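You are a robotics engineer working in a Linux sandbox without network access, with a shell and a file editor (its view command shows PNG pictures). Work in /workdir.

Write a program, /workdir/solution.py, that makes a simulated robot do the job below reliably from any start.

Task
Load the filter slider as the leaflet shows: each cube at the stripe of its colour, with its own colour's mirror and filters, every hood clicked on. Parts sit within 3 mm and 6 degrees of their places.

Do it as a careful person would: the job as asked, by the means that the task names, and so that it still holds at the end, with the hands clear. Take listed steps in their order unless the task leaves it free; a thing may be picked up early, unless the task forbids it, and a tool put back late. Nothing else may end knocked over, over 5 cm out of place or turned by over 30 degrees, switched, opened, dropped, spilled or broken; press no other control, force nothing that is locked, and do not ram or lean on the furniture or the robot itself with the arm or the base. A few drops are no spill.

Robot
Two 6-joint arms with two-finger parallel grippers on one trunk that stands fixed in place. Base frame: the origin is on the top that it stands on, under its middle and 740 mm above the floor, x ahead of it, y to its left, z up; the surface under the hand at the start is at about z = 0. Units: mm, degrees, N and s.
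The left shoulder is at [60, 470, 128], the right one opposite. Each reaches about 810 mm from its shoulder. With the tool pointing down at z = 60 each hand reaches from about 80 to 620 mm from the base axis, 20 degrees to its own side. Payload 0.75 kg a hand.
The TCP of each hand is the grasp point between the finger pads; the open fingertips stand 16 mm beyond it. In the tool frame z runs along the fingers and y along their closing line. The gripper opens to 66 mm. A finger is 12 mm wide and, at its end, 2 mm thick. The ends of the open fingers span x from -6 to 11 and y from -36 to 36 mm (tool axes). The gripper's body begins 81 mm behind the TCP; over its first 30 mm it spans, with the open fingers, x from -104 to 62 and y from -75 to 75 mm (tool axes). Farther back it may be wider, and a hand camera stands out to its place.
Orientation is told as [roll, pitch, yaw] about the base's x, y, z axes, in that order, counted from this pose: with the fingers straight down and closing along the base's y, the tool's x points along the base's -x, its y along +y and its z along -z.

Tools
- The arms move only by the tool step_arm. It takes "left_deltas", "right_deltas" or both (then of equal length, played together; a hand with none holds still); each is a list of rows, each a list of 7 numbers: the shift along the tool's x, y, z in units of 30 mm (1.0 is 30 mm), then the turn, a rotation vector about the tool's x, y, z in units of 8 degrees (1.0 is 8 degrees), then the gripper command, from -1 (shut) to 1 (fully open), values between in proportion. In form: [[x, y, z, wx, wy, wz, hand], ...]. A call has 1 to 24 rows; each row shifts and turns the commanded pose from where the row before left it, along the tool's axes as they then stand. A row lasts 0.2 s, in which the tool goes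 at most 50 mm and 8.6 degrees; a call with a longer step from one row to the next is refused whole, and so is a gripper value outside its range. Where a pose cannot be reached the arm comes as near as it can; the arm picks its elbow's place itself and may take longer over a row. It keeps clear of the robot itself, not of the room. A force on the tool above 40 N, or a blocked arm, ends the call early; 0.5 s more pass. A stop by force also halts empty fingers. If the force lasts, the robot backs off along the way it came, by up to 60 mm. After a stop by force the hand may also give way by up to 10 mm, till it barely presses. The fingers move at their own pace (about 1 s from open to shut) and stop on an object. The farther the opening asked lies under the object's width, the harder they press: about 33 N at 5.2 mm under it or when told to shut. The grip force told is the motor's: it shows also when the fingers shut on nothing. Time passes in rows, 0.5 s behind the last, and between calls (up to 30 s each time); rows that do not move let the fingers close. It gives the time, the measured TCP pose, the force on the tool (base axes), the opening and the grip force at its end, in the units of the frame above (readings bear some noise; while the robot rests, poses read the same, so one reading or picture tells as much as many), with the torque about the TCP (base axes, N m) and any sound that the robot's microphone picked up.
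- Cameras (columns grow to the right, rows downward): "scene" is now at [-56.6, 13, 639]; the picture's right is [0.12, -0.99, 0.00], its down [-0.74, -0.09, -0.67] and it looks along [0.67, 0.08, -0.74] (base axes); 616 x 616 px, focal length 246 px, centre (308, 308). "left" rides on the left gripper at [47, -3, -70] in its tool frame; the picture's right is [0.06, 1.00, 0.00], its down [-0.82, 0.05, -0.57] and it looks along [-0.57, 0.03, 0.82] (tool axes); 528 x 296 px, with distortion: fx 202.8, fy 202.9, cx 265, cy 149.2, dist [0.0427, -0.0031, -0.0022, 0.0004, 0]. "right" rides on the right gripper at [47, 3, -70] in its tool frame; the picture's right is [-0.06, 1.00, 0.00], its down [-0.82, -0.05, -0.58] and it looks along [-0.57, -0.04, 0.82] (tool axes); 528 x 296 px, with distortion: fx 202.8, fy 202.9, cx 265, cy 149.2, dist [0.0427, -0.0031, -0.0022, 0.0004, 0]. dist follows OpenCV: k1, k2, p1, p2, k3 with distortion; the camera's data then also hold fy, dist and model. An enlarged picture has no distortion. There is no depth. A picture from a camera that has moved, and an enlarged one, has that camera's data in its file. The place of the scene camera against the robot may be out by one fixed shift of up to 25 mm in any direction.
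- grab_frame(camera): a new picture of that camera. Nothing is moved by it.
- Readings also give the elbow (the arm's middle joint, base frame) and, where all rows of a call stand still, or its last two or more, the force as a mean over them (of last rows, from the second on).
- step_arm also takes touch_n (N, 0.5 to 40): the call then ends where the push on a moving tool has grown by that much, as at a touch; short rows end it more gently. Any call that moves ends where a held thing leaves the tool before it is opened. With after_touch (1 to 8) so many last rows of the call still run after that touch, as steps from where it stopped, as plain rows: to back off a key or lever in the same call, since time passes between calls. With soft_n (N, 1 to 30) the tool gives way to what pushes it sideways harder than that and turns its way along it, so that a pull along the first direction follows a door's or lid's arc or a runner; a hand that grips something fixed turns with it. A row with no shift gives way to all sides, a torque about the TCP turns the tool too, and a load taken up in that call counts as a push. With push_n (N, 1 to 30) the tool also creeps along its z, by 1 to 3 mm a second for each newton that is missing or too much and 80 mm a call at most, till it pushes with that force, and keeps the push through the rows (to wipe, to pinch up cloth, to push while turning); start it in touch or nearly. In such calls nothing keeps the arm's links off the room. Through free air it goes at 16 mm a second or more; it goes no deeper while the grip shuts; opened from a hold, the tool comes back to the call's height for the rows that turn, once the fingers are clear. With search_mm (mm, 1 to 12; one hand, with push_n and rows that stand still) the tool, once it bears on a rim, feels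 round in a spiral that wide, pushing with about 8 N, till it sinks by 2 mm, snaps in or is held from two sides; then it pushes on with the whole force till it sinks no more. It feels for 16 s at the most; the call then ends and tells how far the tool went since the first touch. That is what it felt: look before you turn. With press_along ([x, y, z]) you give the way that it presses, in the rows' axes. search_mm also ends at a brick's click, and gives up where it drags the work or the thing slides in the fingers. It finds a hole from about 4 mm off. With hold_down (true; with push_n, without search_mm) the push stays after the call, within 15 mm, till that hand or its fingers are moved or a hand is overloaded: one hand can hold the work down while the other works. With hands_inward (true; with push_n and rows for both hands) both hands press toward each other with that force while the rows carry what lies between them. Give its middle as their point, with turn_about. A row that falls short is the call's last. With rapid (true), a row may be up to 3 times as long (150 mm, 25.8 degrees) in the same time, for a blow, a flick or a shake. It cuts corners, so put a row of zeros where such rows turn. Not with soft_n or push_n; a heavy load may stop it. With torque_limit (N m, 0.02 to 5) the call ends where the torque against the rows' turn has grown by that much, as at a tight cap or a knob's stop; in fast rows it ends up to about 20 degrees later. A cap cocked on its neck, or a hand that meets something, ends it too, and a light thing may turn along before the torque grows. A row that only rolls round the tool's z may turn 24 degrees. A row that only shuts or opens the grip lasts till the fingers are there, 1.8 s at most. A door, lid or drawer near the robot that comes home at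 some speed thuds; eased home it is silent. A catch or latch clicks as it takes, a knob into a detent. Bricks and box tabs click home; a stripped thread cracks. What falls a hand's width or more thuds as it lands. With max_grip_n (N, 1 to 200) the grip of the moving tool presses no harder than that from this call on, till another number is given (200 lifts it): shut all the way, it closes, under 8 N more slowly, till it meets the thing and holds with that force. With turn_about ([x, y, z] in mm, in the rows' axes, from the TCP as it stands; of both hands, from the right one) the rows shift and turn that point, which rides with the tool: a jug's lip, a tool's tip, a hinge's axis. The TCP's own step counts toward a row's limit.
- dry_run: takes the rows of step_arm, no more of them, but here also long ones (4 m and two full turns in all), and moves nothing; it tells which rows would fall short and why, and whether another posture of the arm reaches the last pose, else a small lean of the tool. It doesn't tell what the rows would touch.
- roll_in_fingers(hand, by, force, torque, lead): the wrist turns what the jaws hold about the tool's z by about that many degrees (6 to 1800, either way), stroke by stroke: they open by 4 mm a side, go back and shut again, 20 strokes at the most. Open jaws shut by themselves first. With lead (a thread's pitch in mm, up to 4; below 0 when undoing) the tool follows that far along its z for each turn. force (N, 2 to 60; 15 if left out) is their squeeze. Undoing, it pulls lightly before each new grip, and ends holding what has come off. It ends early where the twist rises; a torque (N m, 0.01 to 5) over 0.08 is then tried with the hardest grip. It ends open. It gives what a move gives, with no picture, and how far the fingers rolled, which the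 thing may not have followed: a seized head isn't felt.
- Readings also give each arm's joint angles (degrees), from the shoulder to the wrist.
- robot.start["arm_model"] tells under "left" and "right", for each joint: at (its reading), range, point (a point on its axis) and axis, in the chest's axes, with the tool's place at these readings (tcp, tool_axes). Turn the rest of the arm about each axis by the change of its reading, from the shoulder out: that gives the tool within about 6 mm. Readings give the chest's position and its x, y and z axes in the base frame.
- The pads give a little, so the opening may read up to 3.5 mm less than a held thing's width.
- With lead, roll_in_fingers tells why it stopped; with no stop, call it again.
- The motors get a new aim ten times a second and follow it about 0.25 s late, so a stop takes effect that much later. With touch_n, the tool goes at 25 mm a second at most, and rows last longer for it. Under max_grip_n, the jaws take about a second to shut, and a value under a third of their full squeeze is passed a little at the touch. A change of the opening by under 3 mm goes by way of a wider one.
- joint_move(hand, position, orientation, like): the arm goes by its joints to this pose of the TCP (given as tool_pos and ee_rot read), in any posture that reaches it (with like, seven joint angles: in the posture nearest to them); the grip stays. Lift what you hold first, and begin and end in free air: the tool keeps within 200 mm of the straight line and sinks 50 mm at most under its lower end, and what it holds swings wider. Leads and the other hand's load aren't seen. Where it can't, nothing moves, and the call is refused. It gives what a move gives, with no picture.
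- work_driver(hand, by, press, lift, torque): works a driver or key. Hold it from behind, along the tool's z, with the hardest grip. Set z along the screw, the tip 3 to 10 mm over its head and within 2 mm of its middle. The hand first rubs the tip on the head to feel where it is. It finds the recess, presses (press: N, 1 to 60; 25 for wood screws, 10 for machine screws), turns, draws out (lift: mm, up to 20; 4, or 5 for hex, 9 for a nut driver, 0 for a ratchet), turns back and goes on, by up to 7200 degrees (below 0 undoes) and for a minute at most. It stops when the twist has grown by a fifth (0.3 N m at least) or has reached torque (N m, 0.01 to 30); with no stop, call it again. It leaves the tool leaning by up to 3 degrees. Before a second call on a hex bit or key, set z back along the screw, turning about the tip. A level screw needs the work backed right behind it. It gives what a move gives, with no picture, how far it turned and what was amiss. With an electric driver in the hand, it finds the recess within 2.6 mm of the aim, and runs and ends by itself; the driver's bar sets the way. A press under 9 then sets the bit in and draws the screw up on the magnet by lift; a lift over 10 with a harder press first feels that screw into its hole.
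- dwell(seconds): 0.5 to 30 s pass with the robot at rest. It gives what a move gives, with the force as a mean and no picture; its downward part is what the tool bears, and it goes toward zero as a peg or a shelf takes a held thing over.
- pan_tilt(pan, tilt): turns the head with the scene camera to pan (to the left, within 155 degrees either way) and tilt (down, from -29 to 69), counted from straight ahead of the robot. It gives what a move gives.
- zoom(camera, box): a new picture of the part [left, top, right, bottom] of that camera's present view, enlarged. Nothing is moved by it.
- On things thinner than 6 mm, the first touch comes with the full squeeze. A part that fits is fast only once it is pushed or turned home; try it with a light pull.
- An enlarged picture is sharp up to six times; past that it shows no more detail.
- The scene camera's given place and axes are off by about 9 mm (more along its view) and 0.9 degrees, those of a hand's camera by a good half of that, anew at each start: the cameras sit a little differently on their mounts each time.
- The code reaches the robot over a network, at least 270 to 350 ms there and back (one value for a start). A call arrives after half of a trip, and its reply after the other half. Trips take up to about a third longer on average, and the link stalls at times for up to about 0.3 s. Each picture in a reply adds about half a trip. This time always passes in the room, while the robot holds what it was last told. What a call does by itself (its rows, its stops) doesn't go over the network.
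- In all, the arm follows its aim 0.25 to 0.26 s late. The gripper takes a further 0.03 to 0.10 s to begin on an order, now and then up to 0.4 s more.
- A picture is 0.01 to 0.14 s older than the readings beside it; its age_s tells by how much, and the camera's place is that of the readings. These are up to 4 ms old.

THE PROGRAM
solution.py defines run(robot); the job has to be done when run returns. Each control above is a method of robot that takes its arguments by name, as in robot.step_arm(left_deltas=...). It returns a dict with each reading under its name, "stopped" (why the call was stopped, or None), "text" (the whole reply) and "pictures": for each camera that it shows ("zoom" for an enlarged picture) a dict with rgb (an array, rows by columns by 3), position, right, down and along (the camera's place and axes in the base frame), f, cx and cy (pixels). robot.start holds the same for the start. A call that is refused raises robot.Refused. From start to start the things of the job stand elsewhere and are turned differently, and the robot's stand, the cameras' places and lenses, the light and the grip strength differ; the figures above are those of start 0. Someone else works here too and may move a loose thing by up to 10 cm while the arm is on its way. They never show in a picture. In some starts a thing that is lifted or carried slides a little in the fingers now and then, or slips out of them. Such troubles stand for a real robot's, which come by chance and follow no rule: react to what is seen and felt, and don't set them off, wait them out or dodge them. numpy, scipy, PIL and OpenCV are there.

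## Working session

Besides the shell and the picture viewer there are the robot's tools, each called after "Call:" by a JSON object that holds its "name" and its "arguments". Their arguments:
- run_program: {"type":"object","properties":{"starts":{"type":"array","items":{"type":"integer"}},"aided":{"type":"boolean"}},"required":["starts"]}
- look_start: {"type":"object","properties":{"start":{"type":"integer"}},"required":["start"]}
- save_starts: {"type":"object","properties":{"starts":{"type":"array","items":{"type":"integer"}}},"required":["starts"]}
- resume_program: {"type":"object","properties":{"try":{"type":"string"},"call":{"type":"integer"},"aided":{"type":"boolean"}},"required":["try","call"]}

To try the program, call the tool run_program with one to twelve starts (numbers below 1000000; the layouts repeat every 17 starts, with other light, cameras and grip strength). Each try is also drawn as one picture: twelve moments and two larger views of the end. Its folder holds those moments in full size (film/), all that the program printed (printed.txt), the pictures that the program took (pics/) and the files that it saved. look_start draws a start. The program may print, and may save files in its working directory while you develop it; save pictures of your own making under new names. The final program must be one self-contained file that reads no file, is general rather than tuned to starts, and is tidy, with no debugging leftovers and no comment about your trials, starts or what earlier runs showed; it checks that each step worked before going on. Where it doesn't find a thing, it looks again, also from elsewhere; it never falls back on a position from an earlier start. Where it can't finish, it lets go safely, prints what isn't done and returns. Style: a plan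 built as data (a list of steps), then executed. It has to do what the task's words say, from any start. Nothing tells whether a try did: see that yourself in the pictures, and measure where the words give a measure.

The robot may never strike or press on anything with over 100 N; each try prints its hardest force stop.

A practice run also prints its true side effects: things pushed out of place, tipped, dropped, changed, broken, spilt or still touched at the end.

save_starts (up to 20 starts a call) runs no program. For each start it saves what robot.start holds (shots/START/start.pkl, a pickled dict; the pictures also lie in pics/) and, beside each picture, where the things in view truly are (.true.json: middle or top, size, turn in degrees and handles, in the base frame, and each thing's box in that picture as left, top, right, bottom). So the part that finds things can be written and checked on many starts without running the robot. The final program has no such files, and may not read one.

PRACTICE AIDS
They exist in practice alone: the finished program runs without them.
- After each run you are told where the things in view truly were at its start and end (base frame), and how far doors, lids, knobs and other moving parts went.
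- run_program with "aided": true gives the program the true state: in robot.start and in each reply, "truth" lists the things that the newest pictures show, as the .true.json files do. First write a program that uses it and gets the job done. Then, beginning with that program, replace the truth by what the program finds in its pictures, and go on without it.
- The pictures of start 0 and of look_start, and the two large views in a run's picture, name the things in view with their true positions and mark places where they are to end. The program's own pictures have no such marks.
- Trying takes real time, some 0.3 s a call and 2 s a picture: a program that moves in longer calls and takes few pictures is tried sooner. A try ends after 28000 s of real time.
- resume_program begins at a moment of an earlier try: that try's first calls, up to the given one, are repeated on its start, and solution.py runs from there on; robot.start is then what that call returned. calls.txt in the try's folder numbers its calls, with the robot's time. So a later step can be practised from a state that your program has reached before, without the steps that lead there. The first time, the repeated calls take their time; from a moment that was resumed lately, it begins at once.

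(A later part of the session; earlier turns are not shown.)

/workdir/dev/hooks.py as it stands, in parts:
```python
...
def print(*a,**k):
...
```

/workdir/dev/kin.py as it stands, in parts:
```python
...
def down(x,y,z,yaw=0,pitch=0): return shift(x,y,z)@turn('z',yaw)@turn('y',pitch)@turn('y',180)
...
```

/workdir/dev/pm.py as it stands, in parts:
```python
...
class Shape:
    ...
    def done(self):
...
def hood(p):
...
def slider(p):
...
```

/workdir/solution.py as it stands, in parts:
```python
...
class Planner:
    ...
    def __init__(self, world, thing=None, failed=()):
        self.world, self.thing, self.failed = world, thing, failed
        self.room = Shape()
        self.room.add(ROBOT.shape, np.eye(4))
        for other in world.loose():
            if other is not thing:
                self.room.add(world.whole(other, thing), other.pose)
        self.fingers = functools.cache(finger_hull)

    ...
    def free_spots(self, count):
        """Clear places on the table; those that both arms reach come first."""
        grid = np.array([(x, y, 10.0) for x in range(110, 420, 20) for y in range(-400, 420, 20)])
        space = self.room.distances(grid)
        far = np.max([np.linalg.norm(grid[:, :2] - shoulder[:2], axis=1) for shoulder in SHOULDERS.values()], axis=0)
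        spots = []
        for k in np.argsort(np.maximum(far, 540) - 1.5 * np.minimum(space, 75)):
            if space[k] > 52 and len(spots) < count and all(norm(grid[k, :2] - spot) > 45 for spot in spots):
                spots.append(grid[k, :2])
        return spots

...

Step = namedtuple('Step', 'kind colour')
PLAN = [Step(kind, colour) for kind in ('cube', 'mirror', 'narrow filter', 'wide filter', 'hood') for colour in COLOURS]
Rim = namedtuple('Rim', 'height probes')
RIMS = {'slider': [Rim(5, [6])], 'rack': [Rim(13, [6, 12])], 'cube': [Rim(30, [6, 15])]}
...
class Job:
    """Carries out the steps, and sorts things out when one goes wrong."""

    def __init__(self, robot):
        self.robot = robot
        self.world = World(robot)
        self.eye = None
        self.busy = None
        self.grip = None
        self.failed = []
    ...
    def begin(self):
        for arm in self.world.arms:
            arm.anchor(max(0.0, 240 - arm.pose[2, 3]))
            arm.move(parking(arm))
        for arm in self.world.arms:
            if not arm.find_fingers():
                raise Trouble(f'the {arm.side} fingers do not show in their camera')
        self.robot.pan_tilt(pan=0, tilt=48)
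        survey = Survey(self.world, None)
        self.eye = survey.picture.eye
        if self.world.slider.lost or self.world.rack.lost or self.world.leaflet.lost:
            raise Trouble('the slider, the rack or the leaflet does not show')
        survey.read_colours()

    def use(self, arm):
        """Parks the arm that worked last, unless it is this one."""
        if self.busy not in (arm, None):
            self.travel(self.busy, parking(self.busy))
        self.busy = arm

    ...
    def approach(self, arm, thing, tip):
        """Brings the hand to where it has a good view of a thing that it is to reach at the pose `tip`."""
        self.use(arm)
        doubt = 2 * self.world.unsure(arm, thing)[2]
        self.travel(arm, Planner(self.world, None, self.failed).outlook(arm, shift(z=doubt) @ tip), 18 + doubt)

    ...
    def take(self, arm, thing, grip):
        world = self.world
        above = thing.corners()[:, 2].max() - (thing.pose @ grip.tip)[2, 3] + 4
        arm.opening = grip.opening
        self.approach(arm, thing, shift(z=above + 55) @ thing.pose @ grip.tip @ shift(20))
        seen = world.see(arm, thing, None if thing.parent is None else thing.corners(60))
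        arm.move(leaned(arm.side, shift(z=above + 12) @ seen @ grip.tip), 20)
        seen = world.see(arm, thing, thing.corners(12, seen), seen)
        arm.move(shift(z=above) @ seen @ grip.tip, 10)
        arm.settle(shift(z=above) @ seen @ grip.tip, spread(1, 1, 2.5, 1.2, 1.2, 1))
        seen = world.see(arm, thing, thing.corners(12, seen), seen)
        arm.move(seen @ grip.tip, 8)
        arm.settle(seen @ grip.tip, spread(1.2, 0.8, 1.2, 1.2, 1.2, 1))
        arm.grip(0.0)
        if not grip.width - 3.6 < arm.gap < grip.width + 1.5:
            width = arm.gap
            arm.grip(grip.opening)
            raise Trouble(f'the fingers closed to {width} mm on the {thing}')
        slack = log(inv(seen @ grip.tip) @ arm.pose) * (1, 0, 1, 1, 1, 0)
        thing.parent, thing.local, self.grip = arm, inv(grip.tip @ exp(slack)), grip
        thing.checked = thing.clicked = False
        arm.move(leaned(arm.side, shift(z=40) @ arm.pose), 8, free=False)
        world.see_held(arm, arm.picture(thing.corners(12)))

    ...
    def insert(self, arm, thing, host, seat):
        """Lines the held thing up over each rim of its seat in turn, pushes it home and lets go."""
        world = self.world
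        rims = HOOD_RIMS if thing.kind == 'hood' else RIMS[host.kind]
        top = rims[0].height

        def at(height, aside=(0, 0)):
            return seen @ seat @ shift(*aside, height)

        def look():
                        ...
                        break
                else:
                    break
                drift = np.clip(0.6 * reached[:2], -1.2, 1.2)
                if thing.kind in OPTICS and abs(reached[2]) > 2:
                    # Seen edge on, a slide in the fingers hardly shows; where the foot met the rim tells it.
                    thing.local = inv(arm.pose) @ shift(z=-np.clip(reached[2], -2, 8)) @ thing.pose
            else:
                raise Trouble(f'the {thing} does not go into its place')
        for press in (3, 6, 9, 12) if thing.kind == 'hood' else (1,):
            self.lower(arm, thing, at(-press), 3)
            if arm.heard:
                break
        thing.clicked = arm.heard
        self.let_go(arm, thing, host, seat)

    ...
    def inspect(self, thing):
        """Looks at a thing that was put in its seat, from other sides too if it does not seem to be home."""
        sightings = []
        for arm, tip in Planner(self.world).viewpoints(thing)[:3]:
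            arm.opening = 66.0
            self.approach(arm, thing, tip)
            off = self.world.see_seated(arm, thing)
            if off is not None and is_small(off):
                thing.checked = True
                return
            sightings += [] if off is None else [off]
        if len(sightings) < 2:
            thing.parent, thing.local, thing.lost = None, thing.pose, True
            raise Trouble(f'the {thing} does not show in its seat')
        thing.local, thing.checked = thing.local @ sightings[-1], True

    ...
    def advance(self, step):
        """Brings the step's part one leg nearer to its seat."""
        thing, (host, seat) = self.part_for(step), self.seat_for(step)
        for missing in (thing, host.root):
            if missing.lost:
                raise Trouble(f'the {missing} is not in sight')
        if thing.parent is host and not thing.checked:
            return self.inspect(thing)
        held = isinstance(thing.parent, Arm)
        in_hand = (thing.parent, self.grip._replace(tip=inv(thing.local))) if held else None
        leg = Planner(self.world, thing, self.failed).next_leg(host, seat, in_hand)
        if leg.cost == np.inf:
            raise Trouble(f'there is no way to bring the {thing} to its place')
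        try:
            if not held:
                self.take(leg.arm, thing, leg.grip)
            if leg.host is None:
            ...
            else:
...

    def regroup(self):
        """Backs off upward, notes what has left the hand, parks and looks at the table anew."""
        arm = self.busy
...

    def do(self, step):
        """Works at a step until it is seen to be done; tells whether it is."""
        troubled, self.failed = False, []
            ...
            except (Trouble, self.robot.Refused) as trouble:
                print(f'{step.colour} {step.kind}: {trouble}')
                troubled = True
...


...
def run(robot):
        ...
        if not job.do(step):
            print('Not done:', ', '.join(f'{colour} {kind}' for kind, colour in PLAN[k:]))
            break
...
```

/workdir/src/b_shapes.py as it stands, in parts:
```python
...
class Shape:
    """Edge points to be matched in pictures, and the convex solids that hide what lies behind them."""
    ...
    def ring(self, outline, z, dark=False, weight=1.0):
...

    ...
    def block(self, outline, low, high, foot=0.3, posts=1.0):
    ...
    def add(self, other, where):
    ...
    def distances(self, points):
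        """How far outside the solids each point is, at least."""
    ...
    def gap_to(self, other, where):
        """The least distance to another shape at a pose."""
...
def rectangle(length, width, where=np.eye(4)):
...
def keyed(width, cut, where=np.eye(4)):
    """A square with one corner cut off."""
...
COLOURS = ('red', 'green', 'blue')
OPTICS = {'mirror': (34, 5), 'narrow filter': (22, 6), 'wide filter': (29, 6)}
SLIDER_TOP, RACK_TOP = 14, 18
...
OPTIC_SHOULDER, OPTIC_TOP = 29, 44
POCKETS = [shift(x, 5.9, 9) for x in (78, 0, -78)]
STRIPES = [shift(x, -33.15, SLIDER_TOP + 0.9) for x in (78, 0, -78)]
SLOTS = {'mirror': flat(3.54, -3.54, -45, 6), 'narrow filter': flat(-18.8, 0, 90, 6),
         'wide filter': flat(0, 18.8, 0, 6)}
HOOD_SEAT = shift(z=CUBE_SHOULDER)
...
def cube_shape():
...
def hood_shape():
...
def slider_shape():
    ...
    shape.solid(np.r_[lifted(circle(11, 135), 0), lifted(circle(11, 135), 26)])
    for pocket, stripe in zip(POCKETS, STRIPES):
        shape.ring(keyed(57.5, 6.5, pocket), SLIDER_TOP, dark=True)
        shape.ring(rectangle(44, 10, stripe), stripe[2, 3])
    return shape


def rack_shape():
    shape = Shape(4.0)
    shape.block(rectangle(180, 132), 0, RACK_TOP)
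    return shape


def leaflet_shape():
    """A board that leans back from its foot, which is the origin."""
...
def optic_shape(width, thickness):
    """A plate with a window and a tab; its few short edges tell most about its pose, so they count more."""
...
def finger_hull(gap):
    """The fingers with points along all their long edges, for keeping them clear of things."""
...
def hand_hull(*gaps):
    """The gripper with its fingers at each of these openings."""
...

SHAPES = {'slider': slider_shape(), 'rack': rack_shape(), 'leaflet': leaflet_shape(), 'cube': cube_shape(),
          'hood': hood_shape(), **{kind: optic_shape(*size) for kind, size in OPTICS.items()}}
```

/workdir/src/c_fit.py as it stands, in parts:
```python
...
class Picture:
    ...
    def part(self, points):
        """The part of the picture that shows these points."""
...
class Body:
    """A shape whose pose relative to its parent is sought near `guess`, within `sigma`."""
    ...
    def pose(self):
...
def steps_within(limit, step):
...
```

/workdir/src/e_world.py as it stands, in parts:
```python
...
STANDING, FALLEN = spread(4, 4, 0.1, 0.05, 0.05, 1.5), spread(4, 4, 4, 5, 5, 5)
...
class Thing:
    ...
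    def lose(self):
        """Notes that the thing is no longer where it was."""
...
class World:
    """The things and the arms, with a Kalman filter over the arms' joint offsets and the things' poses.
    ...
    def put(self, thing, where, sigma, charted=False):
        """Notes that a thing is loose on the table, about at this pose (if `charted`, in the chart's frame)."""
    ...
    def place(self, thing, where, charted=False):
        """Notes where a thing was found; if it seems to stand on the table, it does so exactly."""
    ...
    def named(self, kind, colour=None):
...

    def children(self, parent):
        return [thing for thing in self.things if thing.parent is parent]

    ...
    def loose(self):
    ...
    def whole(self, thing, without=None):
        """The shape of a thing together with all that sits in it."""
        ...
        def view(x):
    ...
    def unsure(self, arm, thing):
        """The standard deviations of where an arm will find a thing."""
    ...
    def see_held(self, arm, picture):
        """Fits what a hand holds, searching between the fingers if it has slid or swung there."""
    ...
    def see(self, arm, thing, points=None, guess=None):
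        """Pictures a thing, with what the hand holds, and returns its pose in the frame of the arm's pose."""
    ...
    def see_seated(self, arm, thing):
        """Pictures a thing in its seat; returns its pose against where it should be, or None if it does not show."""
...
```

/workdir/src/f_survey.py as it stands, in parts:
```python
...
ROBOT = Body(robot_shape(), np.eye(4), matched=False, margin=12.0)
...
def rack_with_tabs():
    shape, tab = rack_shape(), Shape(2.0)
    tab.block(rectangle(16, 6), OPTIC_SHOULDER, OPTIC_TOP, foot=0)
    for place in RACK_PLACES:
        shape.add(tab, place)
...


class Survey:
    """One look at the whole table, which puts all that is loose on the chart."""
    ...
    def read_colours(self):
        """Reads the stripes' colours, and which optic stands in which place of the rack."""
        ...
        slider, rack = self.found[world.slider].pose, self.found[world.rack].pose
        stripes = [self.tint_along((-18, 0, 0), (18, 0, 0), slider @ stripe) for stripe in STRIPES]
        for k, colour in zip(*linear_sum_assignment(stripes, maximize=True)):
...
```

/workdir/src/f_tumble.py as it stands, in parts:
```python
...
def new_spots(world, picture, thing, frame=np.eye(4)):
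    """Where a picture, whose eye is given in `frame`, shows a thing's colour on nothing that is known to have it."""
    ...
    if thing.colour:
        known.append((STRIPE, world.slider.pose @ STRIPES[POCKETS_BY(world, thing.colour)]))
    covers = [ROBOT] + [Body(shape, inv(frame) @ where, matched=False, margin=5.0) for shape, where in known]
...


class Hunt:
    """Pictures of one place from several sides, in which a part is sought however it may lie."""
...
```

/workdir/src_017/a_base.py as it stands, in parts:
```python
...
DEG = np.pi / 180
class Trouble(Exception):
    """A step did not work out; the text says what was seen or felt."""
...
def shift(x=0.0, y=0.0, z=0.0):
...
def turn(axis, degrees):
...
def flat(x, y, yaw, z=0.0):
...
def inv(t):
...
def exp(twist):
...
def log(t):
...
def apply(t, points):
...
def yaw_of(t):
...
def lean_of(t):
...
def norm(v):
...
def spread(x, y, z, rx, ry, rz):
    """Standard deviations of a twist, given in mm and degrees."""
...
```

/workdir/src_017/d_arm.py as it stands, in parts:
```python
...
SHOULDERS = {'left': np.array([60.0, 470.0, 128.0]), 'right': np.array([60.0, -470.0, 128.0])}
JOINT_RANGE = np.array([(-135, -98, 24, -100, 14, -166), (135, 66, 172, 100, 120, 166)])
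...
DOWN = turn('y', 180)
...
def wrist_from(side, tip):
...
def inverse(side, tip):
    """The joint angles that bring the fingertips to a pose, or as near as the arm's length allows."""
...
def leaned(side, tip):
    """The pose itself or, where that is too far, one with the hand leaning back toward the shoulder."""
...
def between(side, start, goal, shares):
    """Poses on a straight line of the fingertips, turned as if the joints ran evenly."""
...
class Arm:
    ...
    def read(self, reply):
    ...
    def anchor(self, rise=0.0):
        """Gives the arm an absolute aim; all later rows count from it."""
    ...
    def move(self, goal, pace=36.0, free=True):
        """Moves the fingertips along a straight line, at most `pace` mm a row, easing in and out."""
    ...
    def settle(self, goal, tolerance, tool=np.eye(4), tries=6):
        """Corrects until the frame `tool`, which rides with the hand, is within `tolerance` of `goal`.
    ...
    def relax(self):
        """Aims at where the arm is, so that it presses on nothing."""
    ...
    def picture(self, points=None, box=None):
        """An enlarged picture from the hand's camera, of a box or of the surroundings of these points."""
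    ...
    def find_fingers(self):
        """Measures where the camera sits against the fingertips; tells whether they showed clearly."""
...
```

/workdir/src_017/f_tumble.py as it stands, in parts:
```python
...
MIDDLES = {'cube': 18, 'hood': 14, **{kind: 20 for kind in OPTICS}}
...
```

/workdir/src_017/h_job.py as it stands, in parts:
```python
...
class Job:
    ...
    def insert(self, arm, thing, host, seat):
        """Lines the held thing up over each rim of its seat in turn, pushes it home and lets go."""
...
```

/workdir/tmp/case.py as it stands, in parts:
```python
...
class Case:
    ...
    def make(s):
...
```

```bash
cd /workdir; python - <<'E'
def sub(path, old, new):
    s=open(path).read(); assert s.count(old)==1,(path,old,s.count(old)); open(path,'w').write(s.replace(old,new))
sub('src/b_shapes.py',"STRIPES = [shift(x, -33.15, SLIDER_TOP + 0.9) for x in (78, 0, -78)]","STRIPE = shift(0, -39.05, 5.9)")
sub('src/b_shapes.py',"""    for pocket, stripe in zip(POCKETS, STRIPES):
        shape.ring(keyed(57.5, 6.5, pocket), SLIDER_TOP, dark=True)
        shape.ring(rectangle(44, 10, stripe), stripe[2, 3])
    return shape
""","""    for pocket in POCKETS:
        shape.ring(keyed(57.5, 6.5, pocket), SLIDER_TOP, dark=True)
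        shape.ring(rectangle(44, 10, pocket @ STRIPE), (pocket @ STRIPE)[2, 3])
    return shape


def box_shape(length, width, low, high, step):
    shape = Shape(step)
    shape.block(rectangle(length, width), low, high)
    return shape
""")
sub('src/b_shapes.py','''def rack_shape():
    shape = Shape(4.0)
    shape.block(rectangle(180, 132), 0, RACK_TOP)
    return shape


''','')
sub('src/b_shapes.py',"""SHAPES = {'slider': slider_shape(), 'rack': rack_shape(), 'leaflet': leaflet_shape(), 'cube': cube_shape(),
          'hood': hood_shape(), **{kind: optic_shape(*size) for kind, size in OPTICS.items()}}""",
"""SHAPES = {'table': box_shape(3000, 3000, -100, 0, 1000.0), 'slider': slider_shape(), 'leaflet': leaflet_shape(),
          'stripe': box_shape(44, 10, -1, 0, 4.0), 'rack': box_shape(180, 132, 0, RACK_TOP, 4.0), 'cube': cube_shape(),
          'hood': hood_shape(), **{kind: optic_shape(*size) for kind, size in OPTICS.items()}}""")
sub('src/f_survey.py',"shape, tab = rack_shape(), Shape(2.0)\n    tab.block(rectangle(16, 6), OPTIC_SHOULDER, OPTIC_TOP, foot=0)\n","shape, tab = Shape(), Shape(2.0)\n    tab.block(rectangle(16, 6), OPTIC_SHOULDER, OPTIC_TOP, foot=0)\n    shape.add(SHAPES['rack'], np.eye(4))\n")
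sub('src/f_survey.py',"slider @ stripe) for stripe in STRIPES]","slider @ pocket @ STRIPE) for pocket in POCKETS]")
sub('src/f_tumble.py',"known.append((STRIPE, world.slider.pose @ STRIPES[POCKETS_BY(world, thing.colour)]))","known.append((SHAPES['stripe'], world.slider.pose @ world.pockets[thing.colour] @ STRIPE))")
E
cat > src/g_plan.py <<'E'
# ---------------------------------------------------------------- choosing grips and ways

Grip = namedtuple('Grip', 'tip width opening release cost proper')
Leg = namedtuple('Leg', 'arm grip host seat cost')
LENS = (43, 0, -84)
PLANNED_STRETCH = 584.0
RELAY_COST, HANDOVER_COST = 1.6, 7.0


@functools.cache
def proper_grips(kind):
    """The ways to hold a part for seating it: the fingertips' pose in its frame, its width there, and the openings.

    A grip that puts the camera straight above the part costs extra, as the part's sides do not show then.
    """
    if kind in OPTICS:
        thickness = OPTICS[kind][1]
        pinches = [(yaw, 32.7, thickness, 22, 11, 0.0) for yaw in (0, 180)]
        pinches += [(yaw, 33, 16, 30, 22, 0.7) for yaw in (90, 270)]
    else:
        pinches = [(yaw, 13 if kind == 'cube' else 6.5, 56, 66, 66, 0.0) for yaw in (0, 90, 180, 270)]
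    grips = []
    for (yaw, height, *sizes, cost), tilt in itertools.product(pinches, steps_within(32, 8)):
        tip = flat(0, 0, yaw, height + 5 * np.sin(abs(tilt) * DEG)) @ turn('y', tilt) @ DOWN
        overhead = max(0.0, 1 - norm(apply(tip, LENS)[:2]) / 30)
        grips.append(Grip(tip, *sizes, cost + 1.5 * overhead, True))
    return grips


@functools.cache
def rescue_grips(kind):
    """The ways to pick up a part however it lies, all round each place where it can be pinched; deep ones first."""
    if kind in OPTICS:
        width, thickness = OPTICS[kind]
        pinches = [(flat(0, 0, 90, z), width, 180, abs(z - 13) / 20) for z in (7, 13, 21)]
        pinches += [(shift(side * (width / 2 - 4), 0, 5) @ turn('y', 135 * side), thickness, 60, 0.2) for side in (1, -1)]
        pinches += [(flat(0, 0, 90, 38), 16, 90, 0.5), (shift(z=38), thickness, 90, 0.2),
                    (shift(z=OPTIC_TOP / 2) @ turn('x', 90), OPTIC_TOP, 180, 0.5)]
    else:
        pinches = [(flat(0, 0, yaw, 13), 56, 180, 0.0) for yaw in (0, 90)]
    depths = {5: 0.0, 2: 0.5, 1: 0.9, 0: 1.5} if kind in OPTICS else {0: 0.0, -7: 1.0}
    return sorted((Grip(frame @ turn('y', tilt) @ DOWN @ turn('z', roll) @ shift(z=depth), size, size + 10, size + 10,
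                        cost + depths[depth], False)
                   for (frame, size, span, cost), roll, depth in itertools.product(pinches, (0, 180), depths)
                   for tilt in steps_within(span, 15)[span == 180:]), key=lambda grip: grip.cost)


def partners(grip, others):
    """Those of the other grips for which a second hand finds room beside this one, at an angle that the arms can make."""
    hand = hand_hull(grip.width, grip.opening)
    for other in others:
        where = inv(grip.tip) @ other.tip
        if 55 < lean_of(where) < 135 and hand.gap_to(hand_hull(other.width, other.opening), where) > 4:
            yield other


class Planner:
    """Chooses how to move one thing (or an empty hand) among all the others as they stand now."""

    def __init__(self, world, thing=None, failed=()):
        self.world, self.thing, self.failed = world, thing, failed
        self.room = Shape()
        for shape in (SHAPES['table'], ROBOT.shape):
            self.room.add(shape, np.eye(4))
        for other in world.loose():
            if other is not thing:
                self.room.add(world.whole(other, thing), other.pose)
        if world.waiting:
            self.room.add(hand_hull(world.waiting.gap), world.waiting.pose)

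    def tightness(self, arm, tip, gap, rise):
        """How near a pose of the fingertips is to the arm's limits and to things; infinite if it is beyond them."""
        stretch = norm(wrist_from(arm.side, shift(z=rise) @ tip))
        if stretch > PLANNED_STRETCH:
            return np.inf
        q = inverse(arm.side, tip)
        travel = np.minimum(q - JOINT_RANGE[0], JOINT_RANGE[1] - q).min()
        if travel < 8:
            return np.inf
        fingers, palm = self.room.gap_to(finger_hull(gap), tip), self.room.gap_to(hand_hull(), tip)
        if fingers < 1.5 or palm < 3:
            return np.inf
        tight = np.clip([1 - fingers / 8, 1 - palm / 35, 1 - travel / 25, (stretch - 555) / 40], 0, None)
        return tight ** 2 @ (1.0, 2.0, 1.0, 0.5) + (q[5] / 600) ** 2

    def strain(self, arm, tip, gap, rise):
        """How awkward it is to bring the fingertips down to a pose; infinite if it cannot be done."""
        lean = 180 - lean_of(tip)
        return np.inf if lean > 55 else (lean / 20) ** 2 + self.tightness(arm, tip, gap, rise)

    def mistrust(self, arm, grip):
        """The extra cost of a grip like those of the legs that have failed."""
        return sum(leg.arm is arm and norm(log(inv(leg.grip.tip) @ grip.tip)[3:]) < 12 * DEG
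                   for leg in self.failed) ** 2 / 2

    def holds(self, grips, where, taking):
        """All arms and grips that can take the thing at a pose, or leave it there, with their strain."""
        options = [(self.strain(arm, where @ grip.tip, grip.opening if taking else grip.release, 25 if taking else 40)
                    + grip.cost + self.mistrust(arm, grip), arm, grip) for arm in self.world.arms for grip in grips]
        return sorted((option for option in options if option[0] < np.inf), key=lambda option: option[0])

    def cheapest(self, holds, where, taking):
        """The least total strain of these holds when they are also used at another pose."""
        best = (np.inf, None, None)
        for cost, arm, grip in holds:
            if cost + ((180 - lean_of(where @ grip.tip)) / 20) ** 2 < best[0]:
                cost += self.strain(arm, where @ grip.tip, grip.opening if taking else grip.release, 40)
                best = min(best, (cost, arm, grip), key=lambda option: option[0])
        return best

    def free_spots(self, count):
        """Clear places on the table; those that both arms reach come first."""
        grid = np.array([(x, y, 100.0) for x in range(110, 420, 20) for y in range(-400, 420, 20)])
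        things = Shape()
        things.solids = self.room.solids[1:]
        space = things.distances(grid * (1, 1, 0.1))
        far = np.max([np.linalg.norm(grid[:, :2] - shoulder[:2], axis=1) for shoulder in SHOULDERS.values()], axis=0)
        found = []
        for k in np.argsort(np.maximum(far, 540) - 1.5 * np.minimum(space, 75)):
            if space[k] > 52 and len(found) < count and all(norm(grid[k, :2] - spot) > 45 for spot in found):
                found.append(grid[k, :2])
        return found

    def rests(self):
        """Where the thing may wait between two grips: host (None for the table), pose there, and the cost of that."""
        slight = self.thing.kind in OPTICS
        if slight:
            yield self.world.rack, self.thing.home, RELAY_COST
        for spot, yaw in itertools.product(self.free_spots(8), range(0, 180, 30)):
            yield None, flat(*spot, yaw), RELAY_COST + 3 * slight

    def seating(self, start, host, seat):
        """The first leg of the best way to a seat with one of these holds: straight there, or to a rest."""
        cost, arm, grip = self.cheapest(start, host.pose @ seat, False)
        best = Leg(arm, grip, host, seat, cost)
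        finish = self.holds(proper_grips(self.thing.kind), host.pose @ seat, False)
        for rest_host, rest, extra in self.rests() if start and finish else ():
            if start[0][0] + extra + finish[0][0] >= best.cost:
                break
            where = rest if rest_host is None else rest_host.pose @ rest
            cost, arm, grip = self.cheapest(start, where, False)
            if cost + extra + finish[0][0] < best.cost:
                cost += extra + self.cheapest(finish, where, True)[0]
                best = min(best, Leg(arm, grip, rest_host, rest, cost), key=lambda leg: leg.cost)
        return best

    def pick(self, host, seat):
        """The first leg for a thing that is not held; where no proper grip will do, it only picks the thing up."""
        kind = self.thing.kind
        best = self.seating(self.holds(proper_grips(kind), self.thing.pose, True), host, seat)
        for cost, arm, grip in self.holds(rescue_grips(kind), self.thing.pose, True) if best.cost > HANDOVER_COST else ():
            if cost + HANDOVER_COST < best.cost:
                cost += HANDOVER_COST * (1 if any(partners(grip, proper_grips(kind))) else 1.6)
                best = min(best, Leg(arm, grip, arm, None, cost), key=lambda leg: leg.cost)
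        return best

    def carry(self, arm, grip, host, seat):
        """The next leg for a held thing: toward its seat or else, with that hand as the host, to the other hand."""
        held = grip._replace(tip=inv(self.thing.local) @ shift(z=-1.5))
        best = self.seating([(0.0, arm, held)] if grip.proper else [], host, seat)
        if best.host is host and self.mistrust(arm, held) > 0.5:
            best = min(best._replace(cost=best.cost + self.mistrust(arm, held)), self.relay(arm, held, host, seat), key=lambda leg: leg.cost)
        return best if best.cost < np.inf else self.handover(arm, held, host.pose @ seat)

    def handover(self, giver, held, goal):
        """The best leg to a proper grip of the other hand or, failing that, to one that leaves room for a proper grip."""
        taker, kind = self.world.other(giver), self.thing.kind
        grips = list(partners(held, proper_grips(kind))) or list(itertools.islice(
            (grip for grip in partners(held, rescue_grips(kind)) if any(partners(grip, proper_grips(kind)))), 16))
        best = Leg(taker, None, giver, None, np.inf)
        for grip in grips:
            cost = grip.cost + self.mistrust(taker, grip) + ((lean_of(inv(held.tip) @ grip.tip) - 85) / 35) ** 2
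            cost += min(self.strain(taker, goal @ grip.tip, grip.release, 40), 4.0) if grip.proper else 0
            for where in self.meetings(giver, held, grip) if cost < best.cost else ():
                total = cost + self.tightness(giver, where @ held.tip, held.opening, 0)
                for back in (0, 90):
                    if total < best.cost:
                        total += self.tightness(taker, where @ grip.tip @ shift(z=-back), grip.opening, 0)
                best = min(best, Leg(taker, grip, giver, where, total), key=lambda leg: leg.cost)
        return best

    @staticmethod
    def meetings(giver, held, grip):
        """Poses of a thing in the air at which two hands that hold it stand in a V, each on its own side."""
        given, taken = held.tip[:3, 2], grip.tip[:3, 2]
        up, across = -(given + taken), (taken - given) * np.sign(SHOULDERS[giver.side][1])
        up, across = up / norm(up), across / norm(across)
        frame = pose((held.tip[:3, 3] + grip.tip[:3, 3]) / 2, np.column_stack([np.cross(across, up), across, up]))
        for x, z, yaw, pitch in itertools.product((250, 300), (200, 260), (0, -25, 25), (0, -25, 25)):
            yield flat(x, 0, yaw, z) @ turn('y', pitch) @ inv(frame)

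    def outlooks(self, arm, tip):
        """Poses to look from: this one, and those beside it that can be reached. Each failure turns the list by one."""
        poses = [pose(tip[:3, :3] @ aside * (1, 1, 0)) @ tip for aside in ((0, 45, 0), (0, -45, 0), (40, 0, 0))]
        poses = [tip] + [other for other in poses if self.tightness(arm, other, arm.opening, 0) < np.inf]
        return [poses[(k + len(self.failed)) % len(poses)] for k in range(2)]

    def viewpoints(self, arms, above, yaws, aside, tilts):
        """For each yaw, the handiest of the empty hands and its pose for looking at what is below a point."""
        best = []
        for yaw in yaws:
            options = []
            for arm, tilt in itertools.product(arms, tilts):
                tip = flat(*above[:2], yaw, above[2]) @ turn('y', tilt) @ DOWN @ shift(aside)
                effort = np.abs(inverse(arm.side, tip) - arm.joints) @ (3, 1, 1, 1, 1, 1) / 120
                options.append((np.inf if self.world.held(arm) else self.strain(arm, tip, 66, 0) + effort, arm, tip))
            best.append(min(options, key=lambda option: option[0]))
        return [(arm, tip) for cost, arm, tip in sorted(best, key=lambda option: option[0]) if cost < np.inf]

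    def circuit(self, spot):
        """One empty hand, and its poses all round a place on the table in the order in which its wrist turns."""
        yaws = np.arange(0, 360, 72) + 25 * len(self.failed)
        views = max((self.viewpoints([arm], (*spot, 115), yaws, 70, (0, -15, 15, -30, 30)) for arm in self.world.arms), key=len)
        return sorted(views, key=lambda view: inverse(view[0].side, view[1])[5])

    def rested(self, where):
        """A measured pose of the thing, squared up if it is nearly square, and set on what lies under it."""
        middle = apply(where, (0, 0, MIDDLES[self.thing.kind]))
        axis = where[:3, np.abs(where[2, :3]).argmax()]
        if abs(axis[2]) > np.cos(4 * DEG):
            where = pose(middle) @ exp(np.r_[0, 0, 0, np.cross(axis, (0, 0, axis[2]))]) @ pose(-middle) @ where
        lifts = steps_within(8, 0.25)
        gaps = np.array([self.room.gap_to(SHAPES[self.thing.kind], shift(z=lift) @ where) for lift in lifts])
        clear = gaps > min(gaps[-1] - 0.2, 0)
        return where if clear[0] or gaps[-1] < -2.5 else shift(z=lifts[clear.argmax()]) @ where

    def way(self, arm, goal, margin):
        """Stops on a way to a pose: up, over by the lowest way that keeps the margin, and down."""
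        hand, held = Shape(), self.world.held(arm)
        hand.add(hand_hull(arm.opening), np.eye(4))
        if held:
            hand.add(SHAPES[held.kind], held.local)
        start, best = arm.pose, (-np.inf, None)
        for height, back in itertools.product(range(60, 260, 20), (0, 90, 180)):
            up, over = (leaned(arm.side, shift(z=max(0.0, height - tip[2, 3])) @ tip) for tip in (start, goal))
            stops = [up, over]
            if back:
                middle = between(arm.side, up, over, [0.5])[0]
                stops.insert(1, leaned(arm.side, shift(max(-back, 150 - middle[0, 3])) @ middle))
            gap = np.inf
            for a, b in zip(stops, stops[1:]):
                for tip in between(arm.side, a, b, np.linspace(0, 1, 13)):
                    if gap > best[0]:
                        gap = min(gap, self.room.gap_to(hand, tip))
            if gap > best[0] + 2:
                best = (gap, stops + [goal])
            if gap >= margin:
                break
        return best[1]
E
```

```text
(no output)
```

```bash
cd /workdir; python - <<'E'
def sub(path, old, new, n=1):
    s=open(path).read(); assert s.count(old)==n,(path,old,s.count(old)); open(path,'w').write(s.replace(old,new))
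p='src/g_plan.py'
sub('src/b_shapes.py',"""SHAPES = {'table': box_shape(3000, 3000, -100, 0, 1000.0), 'slider': slider_shape(), 'leaflet': leaflet_shape(),
          'stripe': box_shape(44, 10, -1, 0, 4.0), 'rack': box_shape(180, 132, 0, RACK_TOP, 4.0), 'cube': cube_shape(),
          'hood': hood_shape(), **{kind: optic_shape(*size) for kind, size in OPTICS.items()}}""",
"""SHAPES = {'slider': slider_shape(), 'stripe': box_shape(44, 10, -1, 0), 'rack': box_shape(180, 132, 0, RACK_TOP),
          'leaflet': leaflet_shape(), 'cube': cube_shape(), 'hood': hood_shape(),
          **{kind: optic_shape(*size) for kind, size in OPTICS.items()}}""")
sub('src/b_shapes.py',"def box_shape(length, width, low, high, step):\n    shape = Shape(step)","def box_shape(length, width, low, high):\n    shape = Shape(4.0)")
sub(p,"""        for shape in (SHAPES['table'], ROBOT.shape):
            self.room.add(shape, np.eye(4))
""","""        self.room.add(ROBOT.shape, np.eye(4))
""")
sub(p,"""hand_hull(world.waiting.gap), world.waiting.pose)
""","""hand_hull(round(world.waiting.gap)), world.waiting.pose)

    def gap(self, shape, where):
        \"\"\"The least distance between a shape at a pose and the things in the room, the table included.\"\"\"
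        return min(apply(where, shape.points)[:, 2].min(), self.room.gap_to(shape, where))
""")
sub(p,"self.room.gap_to(finger_hull(gap), tip), self.room.gap_to(hand_hull(), tip)","self.gap(finger_hull(gap), tip), self.gap(hand_hull(), tip)")
sub(p,"self.room.gap_to(SHAPES[self.thing.kind], shift","self.gap(SHAPES[self.thing.kind], shift")
sub(p,"self.room.gap_to(hand, tip)","self.gap(hand, tip)")
sub(p,"""        grid = np.array([(x, y, 100.0) for x in range(110, 420, 20) for y in range(-400, 420, 20)])
        things = Shape()
        things.solids = self.room.solids[1:]
        space = things.distances(grid * (1, 1, 0.1))
""","""        grid = np.array([(x, y, 10.0) for x in range(110, 420, 20) for y in range(-400, 420, 20)])
        space = self.room.distances(grid)
""")
sub(p,"def seating(self, start, host, seat):","def seating(self, start, host, seat, doubt=0.0):")
sub(p,"best = Leg(arm, grip, host, seat, cost)\n","best = Leg(arm, grip, host, seat, cost + doubt)\n")
sub(p,"""        best = self.seating([(0.0, arm, held)] if grip.proper else [], host, seat)
        if best.host is host and self.mistrust(arm, held) > 0.5:
            best = min(best._replace(cost=best.cost + self.mistrust(arm, held)), self.relay(arm, held, host, seat), key=lambda leg: leg.cost)
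""","""        best = self.seating([(0.0, arm, held)] if grip.proper else [], host, seat, self.mistrust(arm, held))
""")
sub('src/e_world.py',"""    def children(self""","""    def other(self, arm):
        return self.arms[arm is self.arms[0]]

    def children(self""")
E
cat > src/h_job.py <<'E'
# ---------------------------------------------------------------- the job

Step = namedtuple('Step', 'kind colour')
PLAN = [Step(kind, colour) for kind in ('cube', 'mirror', 'narrow filter', 'wide filter', 'hood') for colour in COLOURS]
Rim = namedtuple('Rim', 'height probes')
RIMS = {'slider': [Rim(5, [6])], 'rack': [Rim(13, [6, 12])], 'cube': [Rim(30, [6, 15])]}
HOOD_RIMS = [Rim(21, [6]), Rim(6, [6])]
HOVER = 8
ALIGNED = spread(0.6, 0.6, 2.2, 1.0, 1.0, 0.8)
SEATED = spread(2.0, 2.0, 1.8, 4.0, 4.0, 4.0)
NUDGES = np.array([(0, 0), (0, 0), (1, 0), (-1, 0), (0, 0.8), (0, -0.8)])
MOST_TROUBLES, MOST_MOVES = 10, 40


class Job:
    """Carries out the steps, and sorts things out when one goes wrong."""

    def __init__(self, robot):
        self.robot = robot
        self.world = World(robot)
        self.survey = None
        self.busy = None
        self.grip = None
        self.failed = []

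    # ------------------------------------------------------------ getting about and looking round

    def planner(self, thing=None):
        return Planner(self.world, thing, self.failed)

    def begin(self):
        """Parks the arms, measures their cameras and surveys the table; what is not seen is looked at anew."""
        world = self.world
        for arm in world.arms:
            arm.anchor(max(0.0, 240 - arm.pose[2, 3]))
            arm.move(parking(arm))
        for arm in world.arms:
            for yaw in (30, -30, 60, 0):
                if arm.find_fingers():
                    break
                arm.move(parking(arm) @ turn('z', yaw))
            else:
                raise Trouble(f'the {arm.side} fingers do not show in their camera')
        for pan, tilt in ((0, 48), (8, 44), (-8, 52)):
            self.robot.pan_tilt(pan=pan, tilt=tilt)
            self.survey = Survey(world, None)
            if all(thing in self.survey.found for thing in (world.slider, world.rack, world.leaflet)):
                return self.survey.read_colours()
        raise Trouble('the slider, the rack or the leaflet does not show')

    def use(self, arm):
        """Parks the arm that worked last, unless it is this one."""
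        if self.busy not in (arm, None):
            self.travel(self.busy, parking(self.busy))
        self.busy = arm

    def travel(self, arm, goal, margin=20.0):
        goal = leaned(arm.side, goal)
        for stop in self.planner().way(arm, goal, margin):
            if np.abs(log(inv(arm.pose) @ stop) / spread(4, 4, 4, 2, 2, 2)).max() > 1:
                arm.move(stop)

    def approach(self, arm, thing, tip, view=0):
        """Brings the hand to where it has a good view of a thing that it is to reach at the pose `tip`."""
        self.use(arm)
        doubt = 2 * self.world.unsure(arm, thing)[2]
        self.travel(arm, self.planner().outlooks(arm, shift(z=doubt) @ tip)[view], 18 + doubt)

    def inspect(self, thing):
        """Looks at a thing that was put in its seat, from other sides too if it does not seem to be home."""
        corners, sightings = thing.corners(), []
        above = (*corners.mean(0)[:2], corners[:, 2].max() + 30)
        yaws = yaw_of(thing.pose) + np.arange(45, 360, 90)
        for arm, tip in self.planner().viewpoints(self.world.arms, above, yaws, 35)[:3]:
            arm.opening = 66.0
            self.approach(arm, thing, tip)
            off = self.world.see_seated(arm, thing)
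            if off is not None and is_small(off):
                thing.checked = True
                return
            sightings += [] if off is None else [off]
        if len(sightings) < 2:
            thing.lose()
            raise Trouble(f'the {thing} does not show in its seat')
        thing.local, thing.checked = thing.local @ sightings[-1], True

    def hunt(self, thing):
        """Seeks a lost part with a hand's camera: where its colour shows anew, where it was last, and on its cube."""
        world = self.world
        last = np.array([300.0, 0.0]) if thing.local is None else thing.pose[:2, 3]
        leads = new_spots(world, self.survey.picture, thing, world.chart.local)
        leads = sorted(leads, key=lambda spot: norm(spot - last)) + [last]
        leads += [cube.pose[:2, 3] for cube in world.named('cube', thing.colour) if not cube.lost]
        visited, best = [], Body(None, np.eye(4))
        while leads and len(visited) < 8 and best.share < SURELY_FOUND:
            spot = leads.pop(0)
            views = [] if any(norm(spot - other) < 25 for other in visited) else self.planner().circuit(spot)
            if views:
                visited.append(spot)
                arm = views[0][0]
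                hunt, arm.opening = Hunt(world, arm, thing, spot), 66.0
                self.use(arm)
                for _, tip in views:
                    self.travel(arm, tip)
                    hunt.look()
                    leads += new_spots(world, arm.picture(box=[0, 0, *arm.lens.size]), thing)
                best = max(best, hunt.best(), key=lambda body: body.merit)
        if best.share < FOUND:
            raise Trouble(f'the {thing} is not in sight')
        world.place(thing, self.planner(thing).rested(best.pose))

    # ------------------------------------------------------------ taking and leaving

    def grasp(self, arm, thing, grip, up):
        """Comes down on a thing from the direction `up`, looking thrice on the way, and closes the fingers on it."""
        world = self.world
        above = (thing.corners() - (thing.pose @ grip.tip)[:3, 3]).dot(up).max() + 4

        def at(height):
            return pose(height * up) @ seen @ grip.tip

        arm.opening, seen = grip.opening, thing.pose
        for view in (1, 0) if thing.kind in OPTICS and thing.parent is None else (0,):
            self.approach(arm, thing, at(above + 55) @ shift(20), view)
            seen = world.see(arm, thing, None if thing.parent is None else thing.corners(60))
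        arm.move(leaned(arm.side, at(above + 12)), 20)
        seen = world.see(arm, thing, thing.corners(12, seen), seen)
        arm.move(at(above), 10)
        arm.settle(at(above), spread(1, 1, 2.5 if grip.proper else 1.2, 1.2, 1.2, 1))
        seen = world.see(arm, thing, thing.corners(12, seen), seen)
        arm.move(at(0), 8)
        arm.settle(at(0), spread(1.2, 0.8, 1.2 if grip.proper else 0.7, 1.2, 1.2, 1))
        arm.grip(0.0)
        if not grip.width - 3.6 < arm.gap < grip.width + 1.5:
            width = arm.gap
            arm.grip(grip.opening)
            raise Trouble(f'the fingers closed to {width} mm on the {thing}')
        slack = log(inv(at(0)) @ arm.pose) * (1, 0, 1, 1, 1, 0)
        thing.parent, thing.local, self.grip = arm, inv(grip.tip @ exp(slack)), grip
        thing.checked = thing.clicked = False

    def take(self, arm, thing, grip):
        closing = (thing.pose @ grip.tip)[:3, 1]
        up = (0, 0, 1) - closing[2] * closing
        self.grasp(arm, thing, grip, up / norm(up))
        arm.move(leaned(arm.side, shift(z=40) @ arm.pose), 8, free=False)
        self.world.see_held(arm, arm.picture(thing.corners(12)))

    def hand_over(self, giver, taker, thing, grip, where):
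        """Holds the thing out at a pose, where the other hand takes it."""
        world, given = self.world, self.grip
        self.use(giver)
        self.travel(giver, where @ inv(thing.local))
        world.see_held(giver, giver.picture(thing.corners(12)))
        in_hand = thing.local
        world.put(thing, thing.pose, FALLEN)
        world.waiting, self.busy = giver, taker
        try:
            self.grasp(taker, thing, grip, -(thing.pose @ grip.tip)[:3, 2])
            giver.grip(given.release)
        finally:
            if thing.parent is None:
                thing.parent, thing.local = giver, in_hand
            world.waiting, self.busy = thing.parent, world.other(thing.parent)
            try:
                self.busy.move(self.busy.pose @ shift(z=-60), 10)
                self.use(thing.parent)
            finally:
                world.waiting = None
        world.see_held(taker, taker.picture(thing.corners(12)))

    def lower(self, arm, thing, where, pace, free=False):
        arm.move(where @ inv(thing.local), pace, free)

    def insert(self, arm, thing, host, seat):
        """Lines the held thing up over each rim of its seat in turn, pushes it home and lets go."""
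        world = self.world
        rims = HOOD_RIMS if thing.kind == 'hood' else RIMS[host.kind]
        top = rims[0].height

        def at(height, aside=(0, 0)):
            return seen @ seat @ shift(*aside, height)

        def look():
            return world.see(arm, host, np.r_[thing.corners(4), thing.corners(16, at(top))[:4]], seen)

        seen = host.pose
        self.approach(arm, host, at(top + 40) @ inv(thing.local))
        seen = world.see(arm, host, np.r_[thing.corners(4), thing.corners(45, at(0))])
        arm.move(leaned(arm.side, at(top + 20) @ inv(thing.local)), 20)
        seen, arm.heard = look(), False
        for rim, probes in rims:
            drift, hover = np.zeros(2), rim + (HOVER if thing.kind in OPTICS else 5)
            for nudge in NUDGES:
                aside = nudge - drift
                self.lower(arm, thing, at(hover, aside), 6, True)
                for _ in range(4):
                    arm.settle(at(hover, aside), ALIGNED, thing.local, 8)
                    seen = look()
                    if np.abs(log(inv(at(hover, aside)) @ thing.pose) / ALIGNED).max() < 1.3:
                        break
                for depth in probes:
                    self.lower(arm, thing, at(rim - depth, aside), 2.5)
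                    seen = look() if depth == probes[0] else seen
                    reached = (inv(at(rim, aside)) @ thing.pose)[:3, 3]
                    if reached[2] > 1 - depth / 2:
                        break
                else:
                    break
                drift = np.clip(0.6 * reached[:2], -1.2, 1.2)
                if thing.kind in OPTICS and abs(reached[2]) > 2:
                    # Seen edge on, a slide in the fingers hardly shows; where the foot met the rim tells it.
                    thing.local = inv(arm.pose) @ shift(z=-np.clip(reached[2], -2, 8)) @ thing.pose
            else:
                raise Trouble(f'the {thing} does not go into its place')
        self.push_home(arm, thing, at(0))
        self.let_go(arm, thing, host, seat)

    def push_home(self, arm, thing, where):
        """Pushes the held thing onto its seat; a hood harder and harder until it clicks."""
        for press in (3, 6, 9, 12) if thing.kind == 'hood' else (1,):
            self.lower(arm, thing, where @ shift(z=-press), 3)
            if arm.heard:
                break
        thing.clicked = arm.heard

    def press_again(self, thing):
        """Presses once more on a hood that sits right but was not heard; if it gives no click now, it had caught."""
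        host, seat = thing.parent, thing.local
        for _, arm, grip in self.planner(thing).holds(proper_grips(thing.kind), thing.pose, True)[:1]:
            self.grasp(arm, thing, grip, np.array([0.0, 0.0, 1.0]))
            arm.heard = False
            self.push_home(arm, thing, thing.pose)
            thing.clicked = True
            self.let_go(arm, thing, host, seat)

    def lay(self, arm, thing, where):
        self.use(arm)
        self.travel(arm, shift(z=30) @ where @ inv(thing.local))
        self.world.see_held(arm, arm.picture(thing.corners(12)))
        self.lower(arm, thing, shift(z=6) @ where, 8, True)
        self.lower(arm, thing, shift(z=-2) @ where, 3)
        self.let_go(arm, thing, None, where)

    def let_go(self, arm, thing, host, seat):
        if host is None:
            self.world.place(thing, seat)
        else:
            thing.parent, thing.local = host, seat
        arm.relax()
        arm.grip(self.grip.release)
        arm.move(leaned(arm.side, shift(z=36) @ arm.pose), 8, free=False)

    # ------------------------------------------------------------ steps

    def seat_for(self, step):
        if step.kind == 'cube':
            return self.world.slider, self.world.pockets[step.colour]
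        return self.world.named('cube', step.colour)[0], HOOD_SEAT if step.kind == 'hood' else SLOTS[step.kind]

    def part_for(self, step):
        """The step's part. Of the hoods: the one that is there or held already, else a fallen one, else the nearest."""
        if step.kind != 'hood':
            return self.world.named(*step)[0]
        cube = self.seat_for(step)[0]
        hoods = [hood for hood in self.world.named('hood') if hood.parent is cube or not isinstance(hood.parent, Thing)]
        return min(hoods, key=lambda hood: (hood.parent is None, hood.standing,
                                            0 if hood.lost else norm((hood.pose - cube.pose)[:3, 3])))

    def is_seated(self, step):
        thing, (host, seat) = self.part_for(step), self.seat_for(step)
        return thing.parent is host and thing.checked and is_small(inv(seat) @ thing.local)

    def is_done(self, step):
        return self.is_seated(step) and (step.kind != 'hood' or self.part_for(step).clicked)

    def advance(self, step):
        """Does the next thing that brings the step's part nearer to its seat."""
        thing, (host, seat) = self.part_for(step), self.seat_for(step)
        arm = thing.parent if isinstance(thing.parent, Arm) else None
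        lost = [other for other in self.world.things if other.lost]
        if lost and not arm:
            return self.hunt(lost[0])
        if thing.parent is host and not thing.checked:
            return self.inspect(thing)
        if self.is_seated(step):
            return self.press_again(thing)
        leg = self.planner(thing).carry(arm, self.grip, host, seat) if arm else self.planner(thing).pick(host, seat)
        if leg.cost == np.inf:
            raise Trouble(f'there is no way to bring the {thing} to its place')
        try:
            if not arm:
                self.take(leg.arm, thing, leg.grip)
            if leg.host is None:
                self.lay(leg.arm, thing, leg.seat)
            elif isinstance(leg.host, Thing):
                self.insert(leg.arm, thing, leg.host, leg.seat)
            elif leg.host is not leg.arm:
                self.hand_over(leg.host, leg.arm, thing, leg.grip, leg.seat)
        except Trouble:
            self.failed.append(leg)
            raise

    def regroup(self, step):
        """Backs off upward, notes what has left the hand, parks and looks at the table anew."""
        arm, (host, seat) = self.busy, self.seat_for(step)
        if arm:
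            thing = self.world.held(arm)
            over_seat = thing and norm((thing.pose - host.pose @ seat)[:2, 3]) < 12
            arm.move(leaned(arm.side, shift(z=40) @ arm.pose), 8, free=False)
            if thing and arm.gap < 0.4 * self.grip.width:
                if over_seat:
                    thing.parent, thing.local = host, seat
                else:
                    thing.lose()
            self.use(None)
            arm.anchor()
        self.survey = Survey(self.world, self.survey.picture.eye)

    def do(self, step):
        """Works at a step until it is seen to be done; tells whether it is."""
        troubles, troubled, self.failed = 0, False, []
        for _ in range(MOST_MOVES):
            try:
                if troubled:
                    self.regroup(step)
                    troubled = False
                self.advance(step)
            except (Trouble, self.robot.Refused) as trouble:
                print(f'{step.colour} {step.kind}: {trouble}')
                troubles, troubled = troubles + 1, True
            if self.is_done(step) or troubles > MOST_TROUBLES:
                break
        return self.is_done(step)

    def finish(self):
        """Sets down on a free spot what a hand still holds, and parks."""
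        for arm in self.world.arms:
            thing = self.world.held(arm)
            if thing and arm.gap > 0.4 * self.grip.width:
                planner, lowest = self.planner(thing), apply(thing.pose, SHAPES[thing.kind].points)[:, 2].min()
                rests = [shift(*(spot - thing.pose[:2, 3]), -lowest) @ thing.pose for spot in planner.free_spots(20)]
                self.lay(arm, thing, min(rests, key=lambda rest: planner.tightness(arm, rest @ inv(thing.local), 66, 40)))
        self.use(None)


def is_small(offset):
    return np.abs(log(offset) / SEATED).max() < 1


def parking(arm):
    return shift(260, 1.1 * SHOULDERS[arm.side][1], 290) @ DOWN


def run(robot):
    job, left = Job(robot), list(PLAN)
    try:
        job.begin()
        while left and job.do(left[0]):
            left.pop(0)
        job.finish()
    except (Trouble, robot.Refused) as trouble:
        print(trouble)
    print('Not done: ' + ', '.join(f'{colour} {kind}' for kind, colour in left) if left else 'The slider is loaded.')
E
python - <<'E'
def sub(path, old, new, n=1):
    s=open(path).read(); assert s.count(old)==n,(path,old,s.count(old)); open(path,'w').write(s.replace(old,new))
p='/workdir/src/g_plan.py'
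sub(p,"def viewpoints(self, arms, above, yaws, aside, tilts):","def viewpoints(self, arms, above, yaws, aside):")
sub(p,"itertools.product(arms, tilts)","itertools.product(arms, (0, -15, 15, -30, 30))")
sub(p,"yaws, 70, (0, -15, 15, -30, 30)) for","yaws, 70) for")
E
cat tmp/sv2.py; grep -n "failed" src/*.py | head -30
```

```text
exec(open('/workdir/tmp/sv.py').read())
import time,pickle
for s in map(int,sys.argv[1:]):
    r=Fake(s); w=World(r); t0=time.time(); S=Survey(w,None); S.read_colours(); tr=r.g[0][2]['truth']; dt=time.time()-t0
    err=[]
    for t in w.things:
        if t.lost: print('LOST',t); continue
        if t.kind in ('rack','leaflet'): continue
        nm={'slider':'filter slider','cube':'filter cube','hood':'light hood'}.get(t.kind,t.kind)
        P=t.pose@shift(13*(t.kind=='slider'))
        c=min([u for u in tr if u['name']==nm],key=lambda u:norm(P[:2,3]-u['centre'][:2]))
        err.append([*(P[:2,3]-c['centre'][:2]),wrap(yaw_of(P)-c['yaw'],{'hood':90,'cube':360,'slider':360}.get(t.kind,180))])
    err=np.array(err); m=np.median(err,0)
    print(s,'%.0fs'%dt,'off',m,'dev',np.abs(err-m).max(0),'shares',np.array([b.share*10 for b in S.found.values()]).round().astype(int),'leaf',w.leaflet.pose[:2,3].round(),''.join(t.colour[0]+t.kind[0] for t in sorted(w.children(w.rack),key=lambda t:(t.local[1,3],t.local[0,3]))),flush=True)
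    pickle.dump(([(t.kind,t.colour,t.local,t.parent is not None) for t in w.things],w.pockets),open('/workdir/tmp/map%d.pkl'%s,'wb'))
import resource; print(resource.getrusage(0).ru_maxrss//1024,'MB')
src/g_plan.py:60:    def __init__(self, world, thing=None, failed=()):
src/g_plan.py:61:        self.world, self.thing, self.failed = world, thing, failed
src/g_plan.py:95:        """The extra cost of a grip like those of the legs that have failed."""
src/g_plan.py:97:                   for leg in self.failed) ** 2 / 2
src/g_plan.py:195:        return [poses[(k + len(self.failed)) % len(poses)] for k in range(2)]
src/g_plan.py:211:        yaws = np.arange(0, 360, 72) + 25 * len(self.failed)
src/h_job.py:24:        self.failed = []
src/h_job.py:29:        return Planner(self.world, thing, self.failed)
src/h_job.py:301:            self.failed.append(leg)
src/h_job.py:322:        troubles, troubled, self.failed = 0, False, []
```

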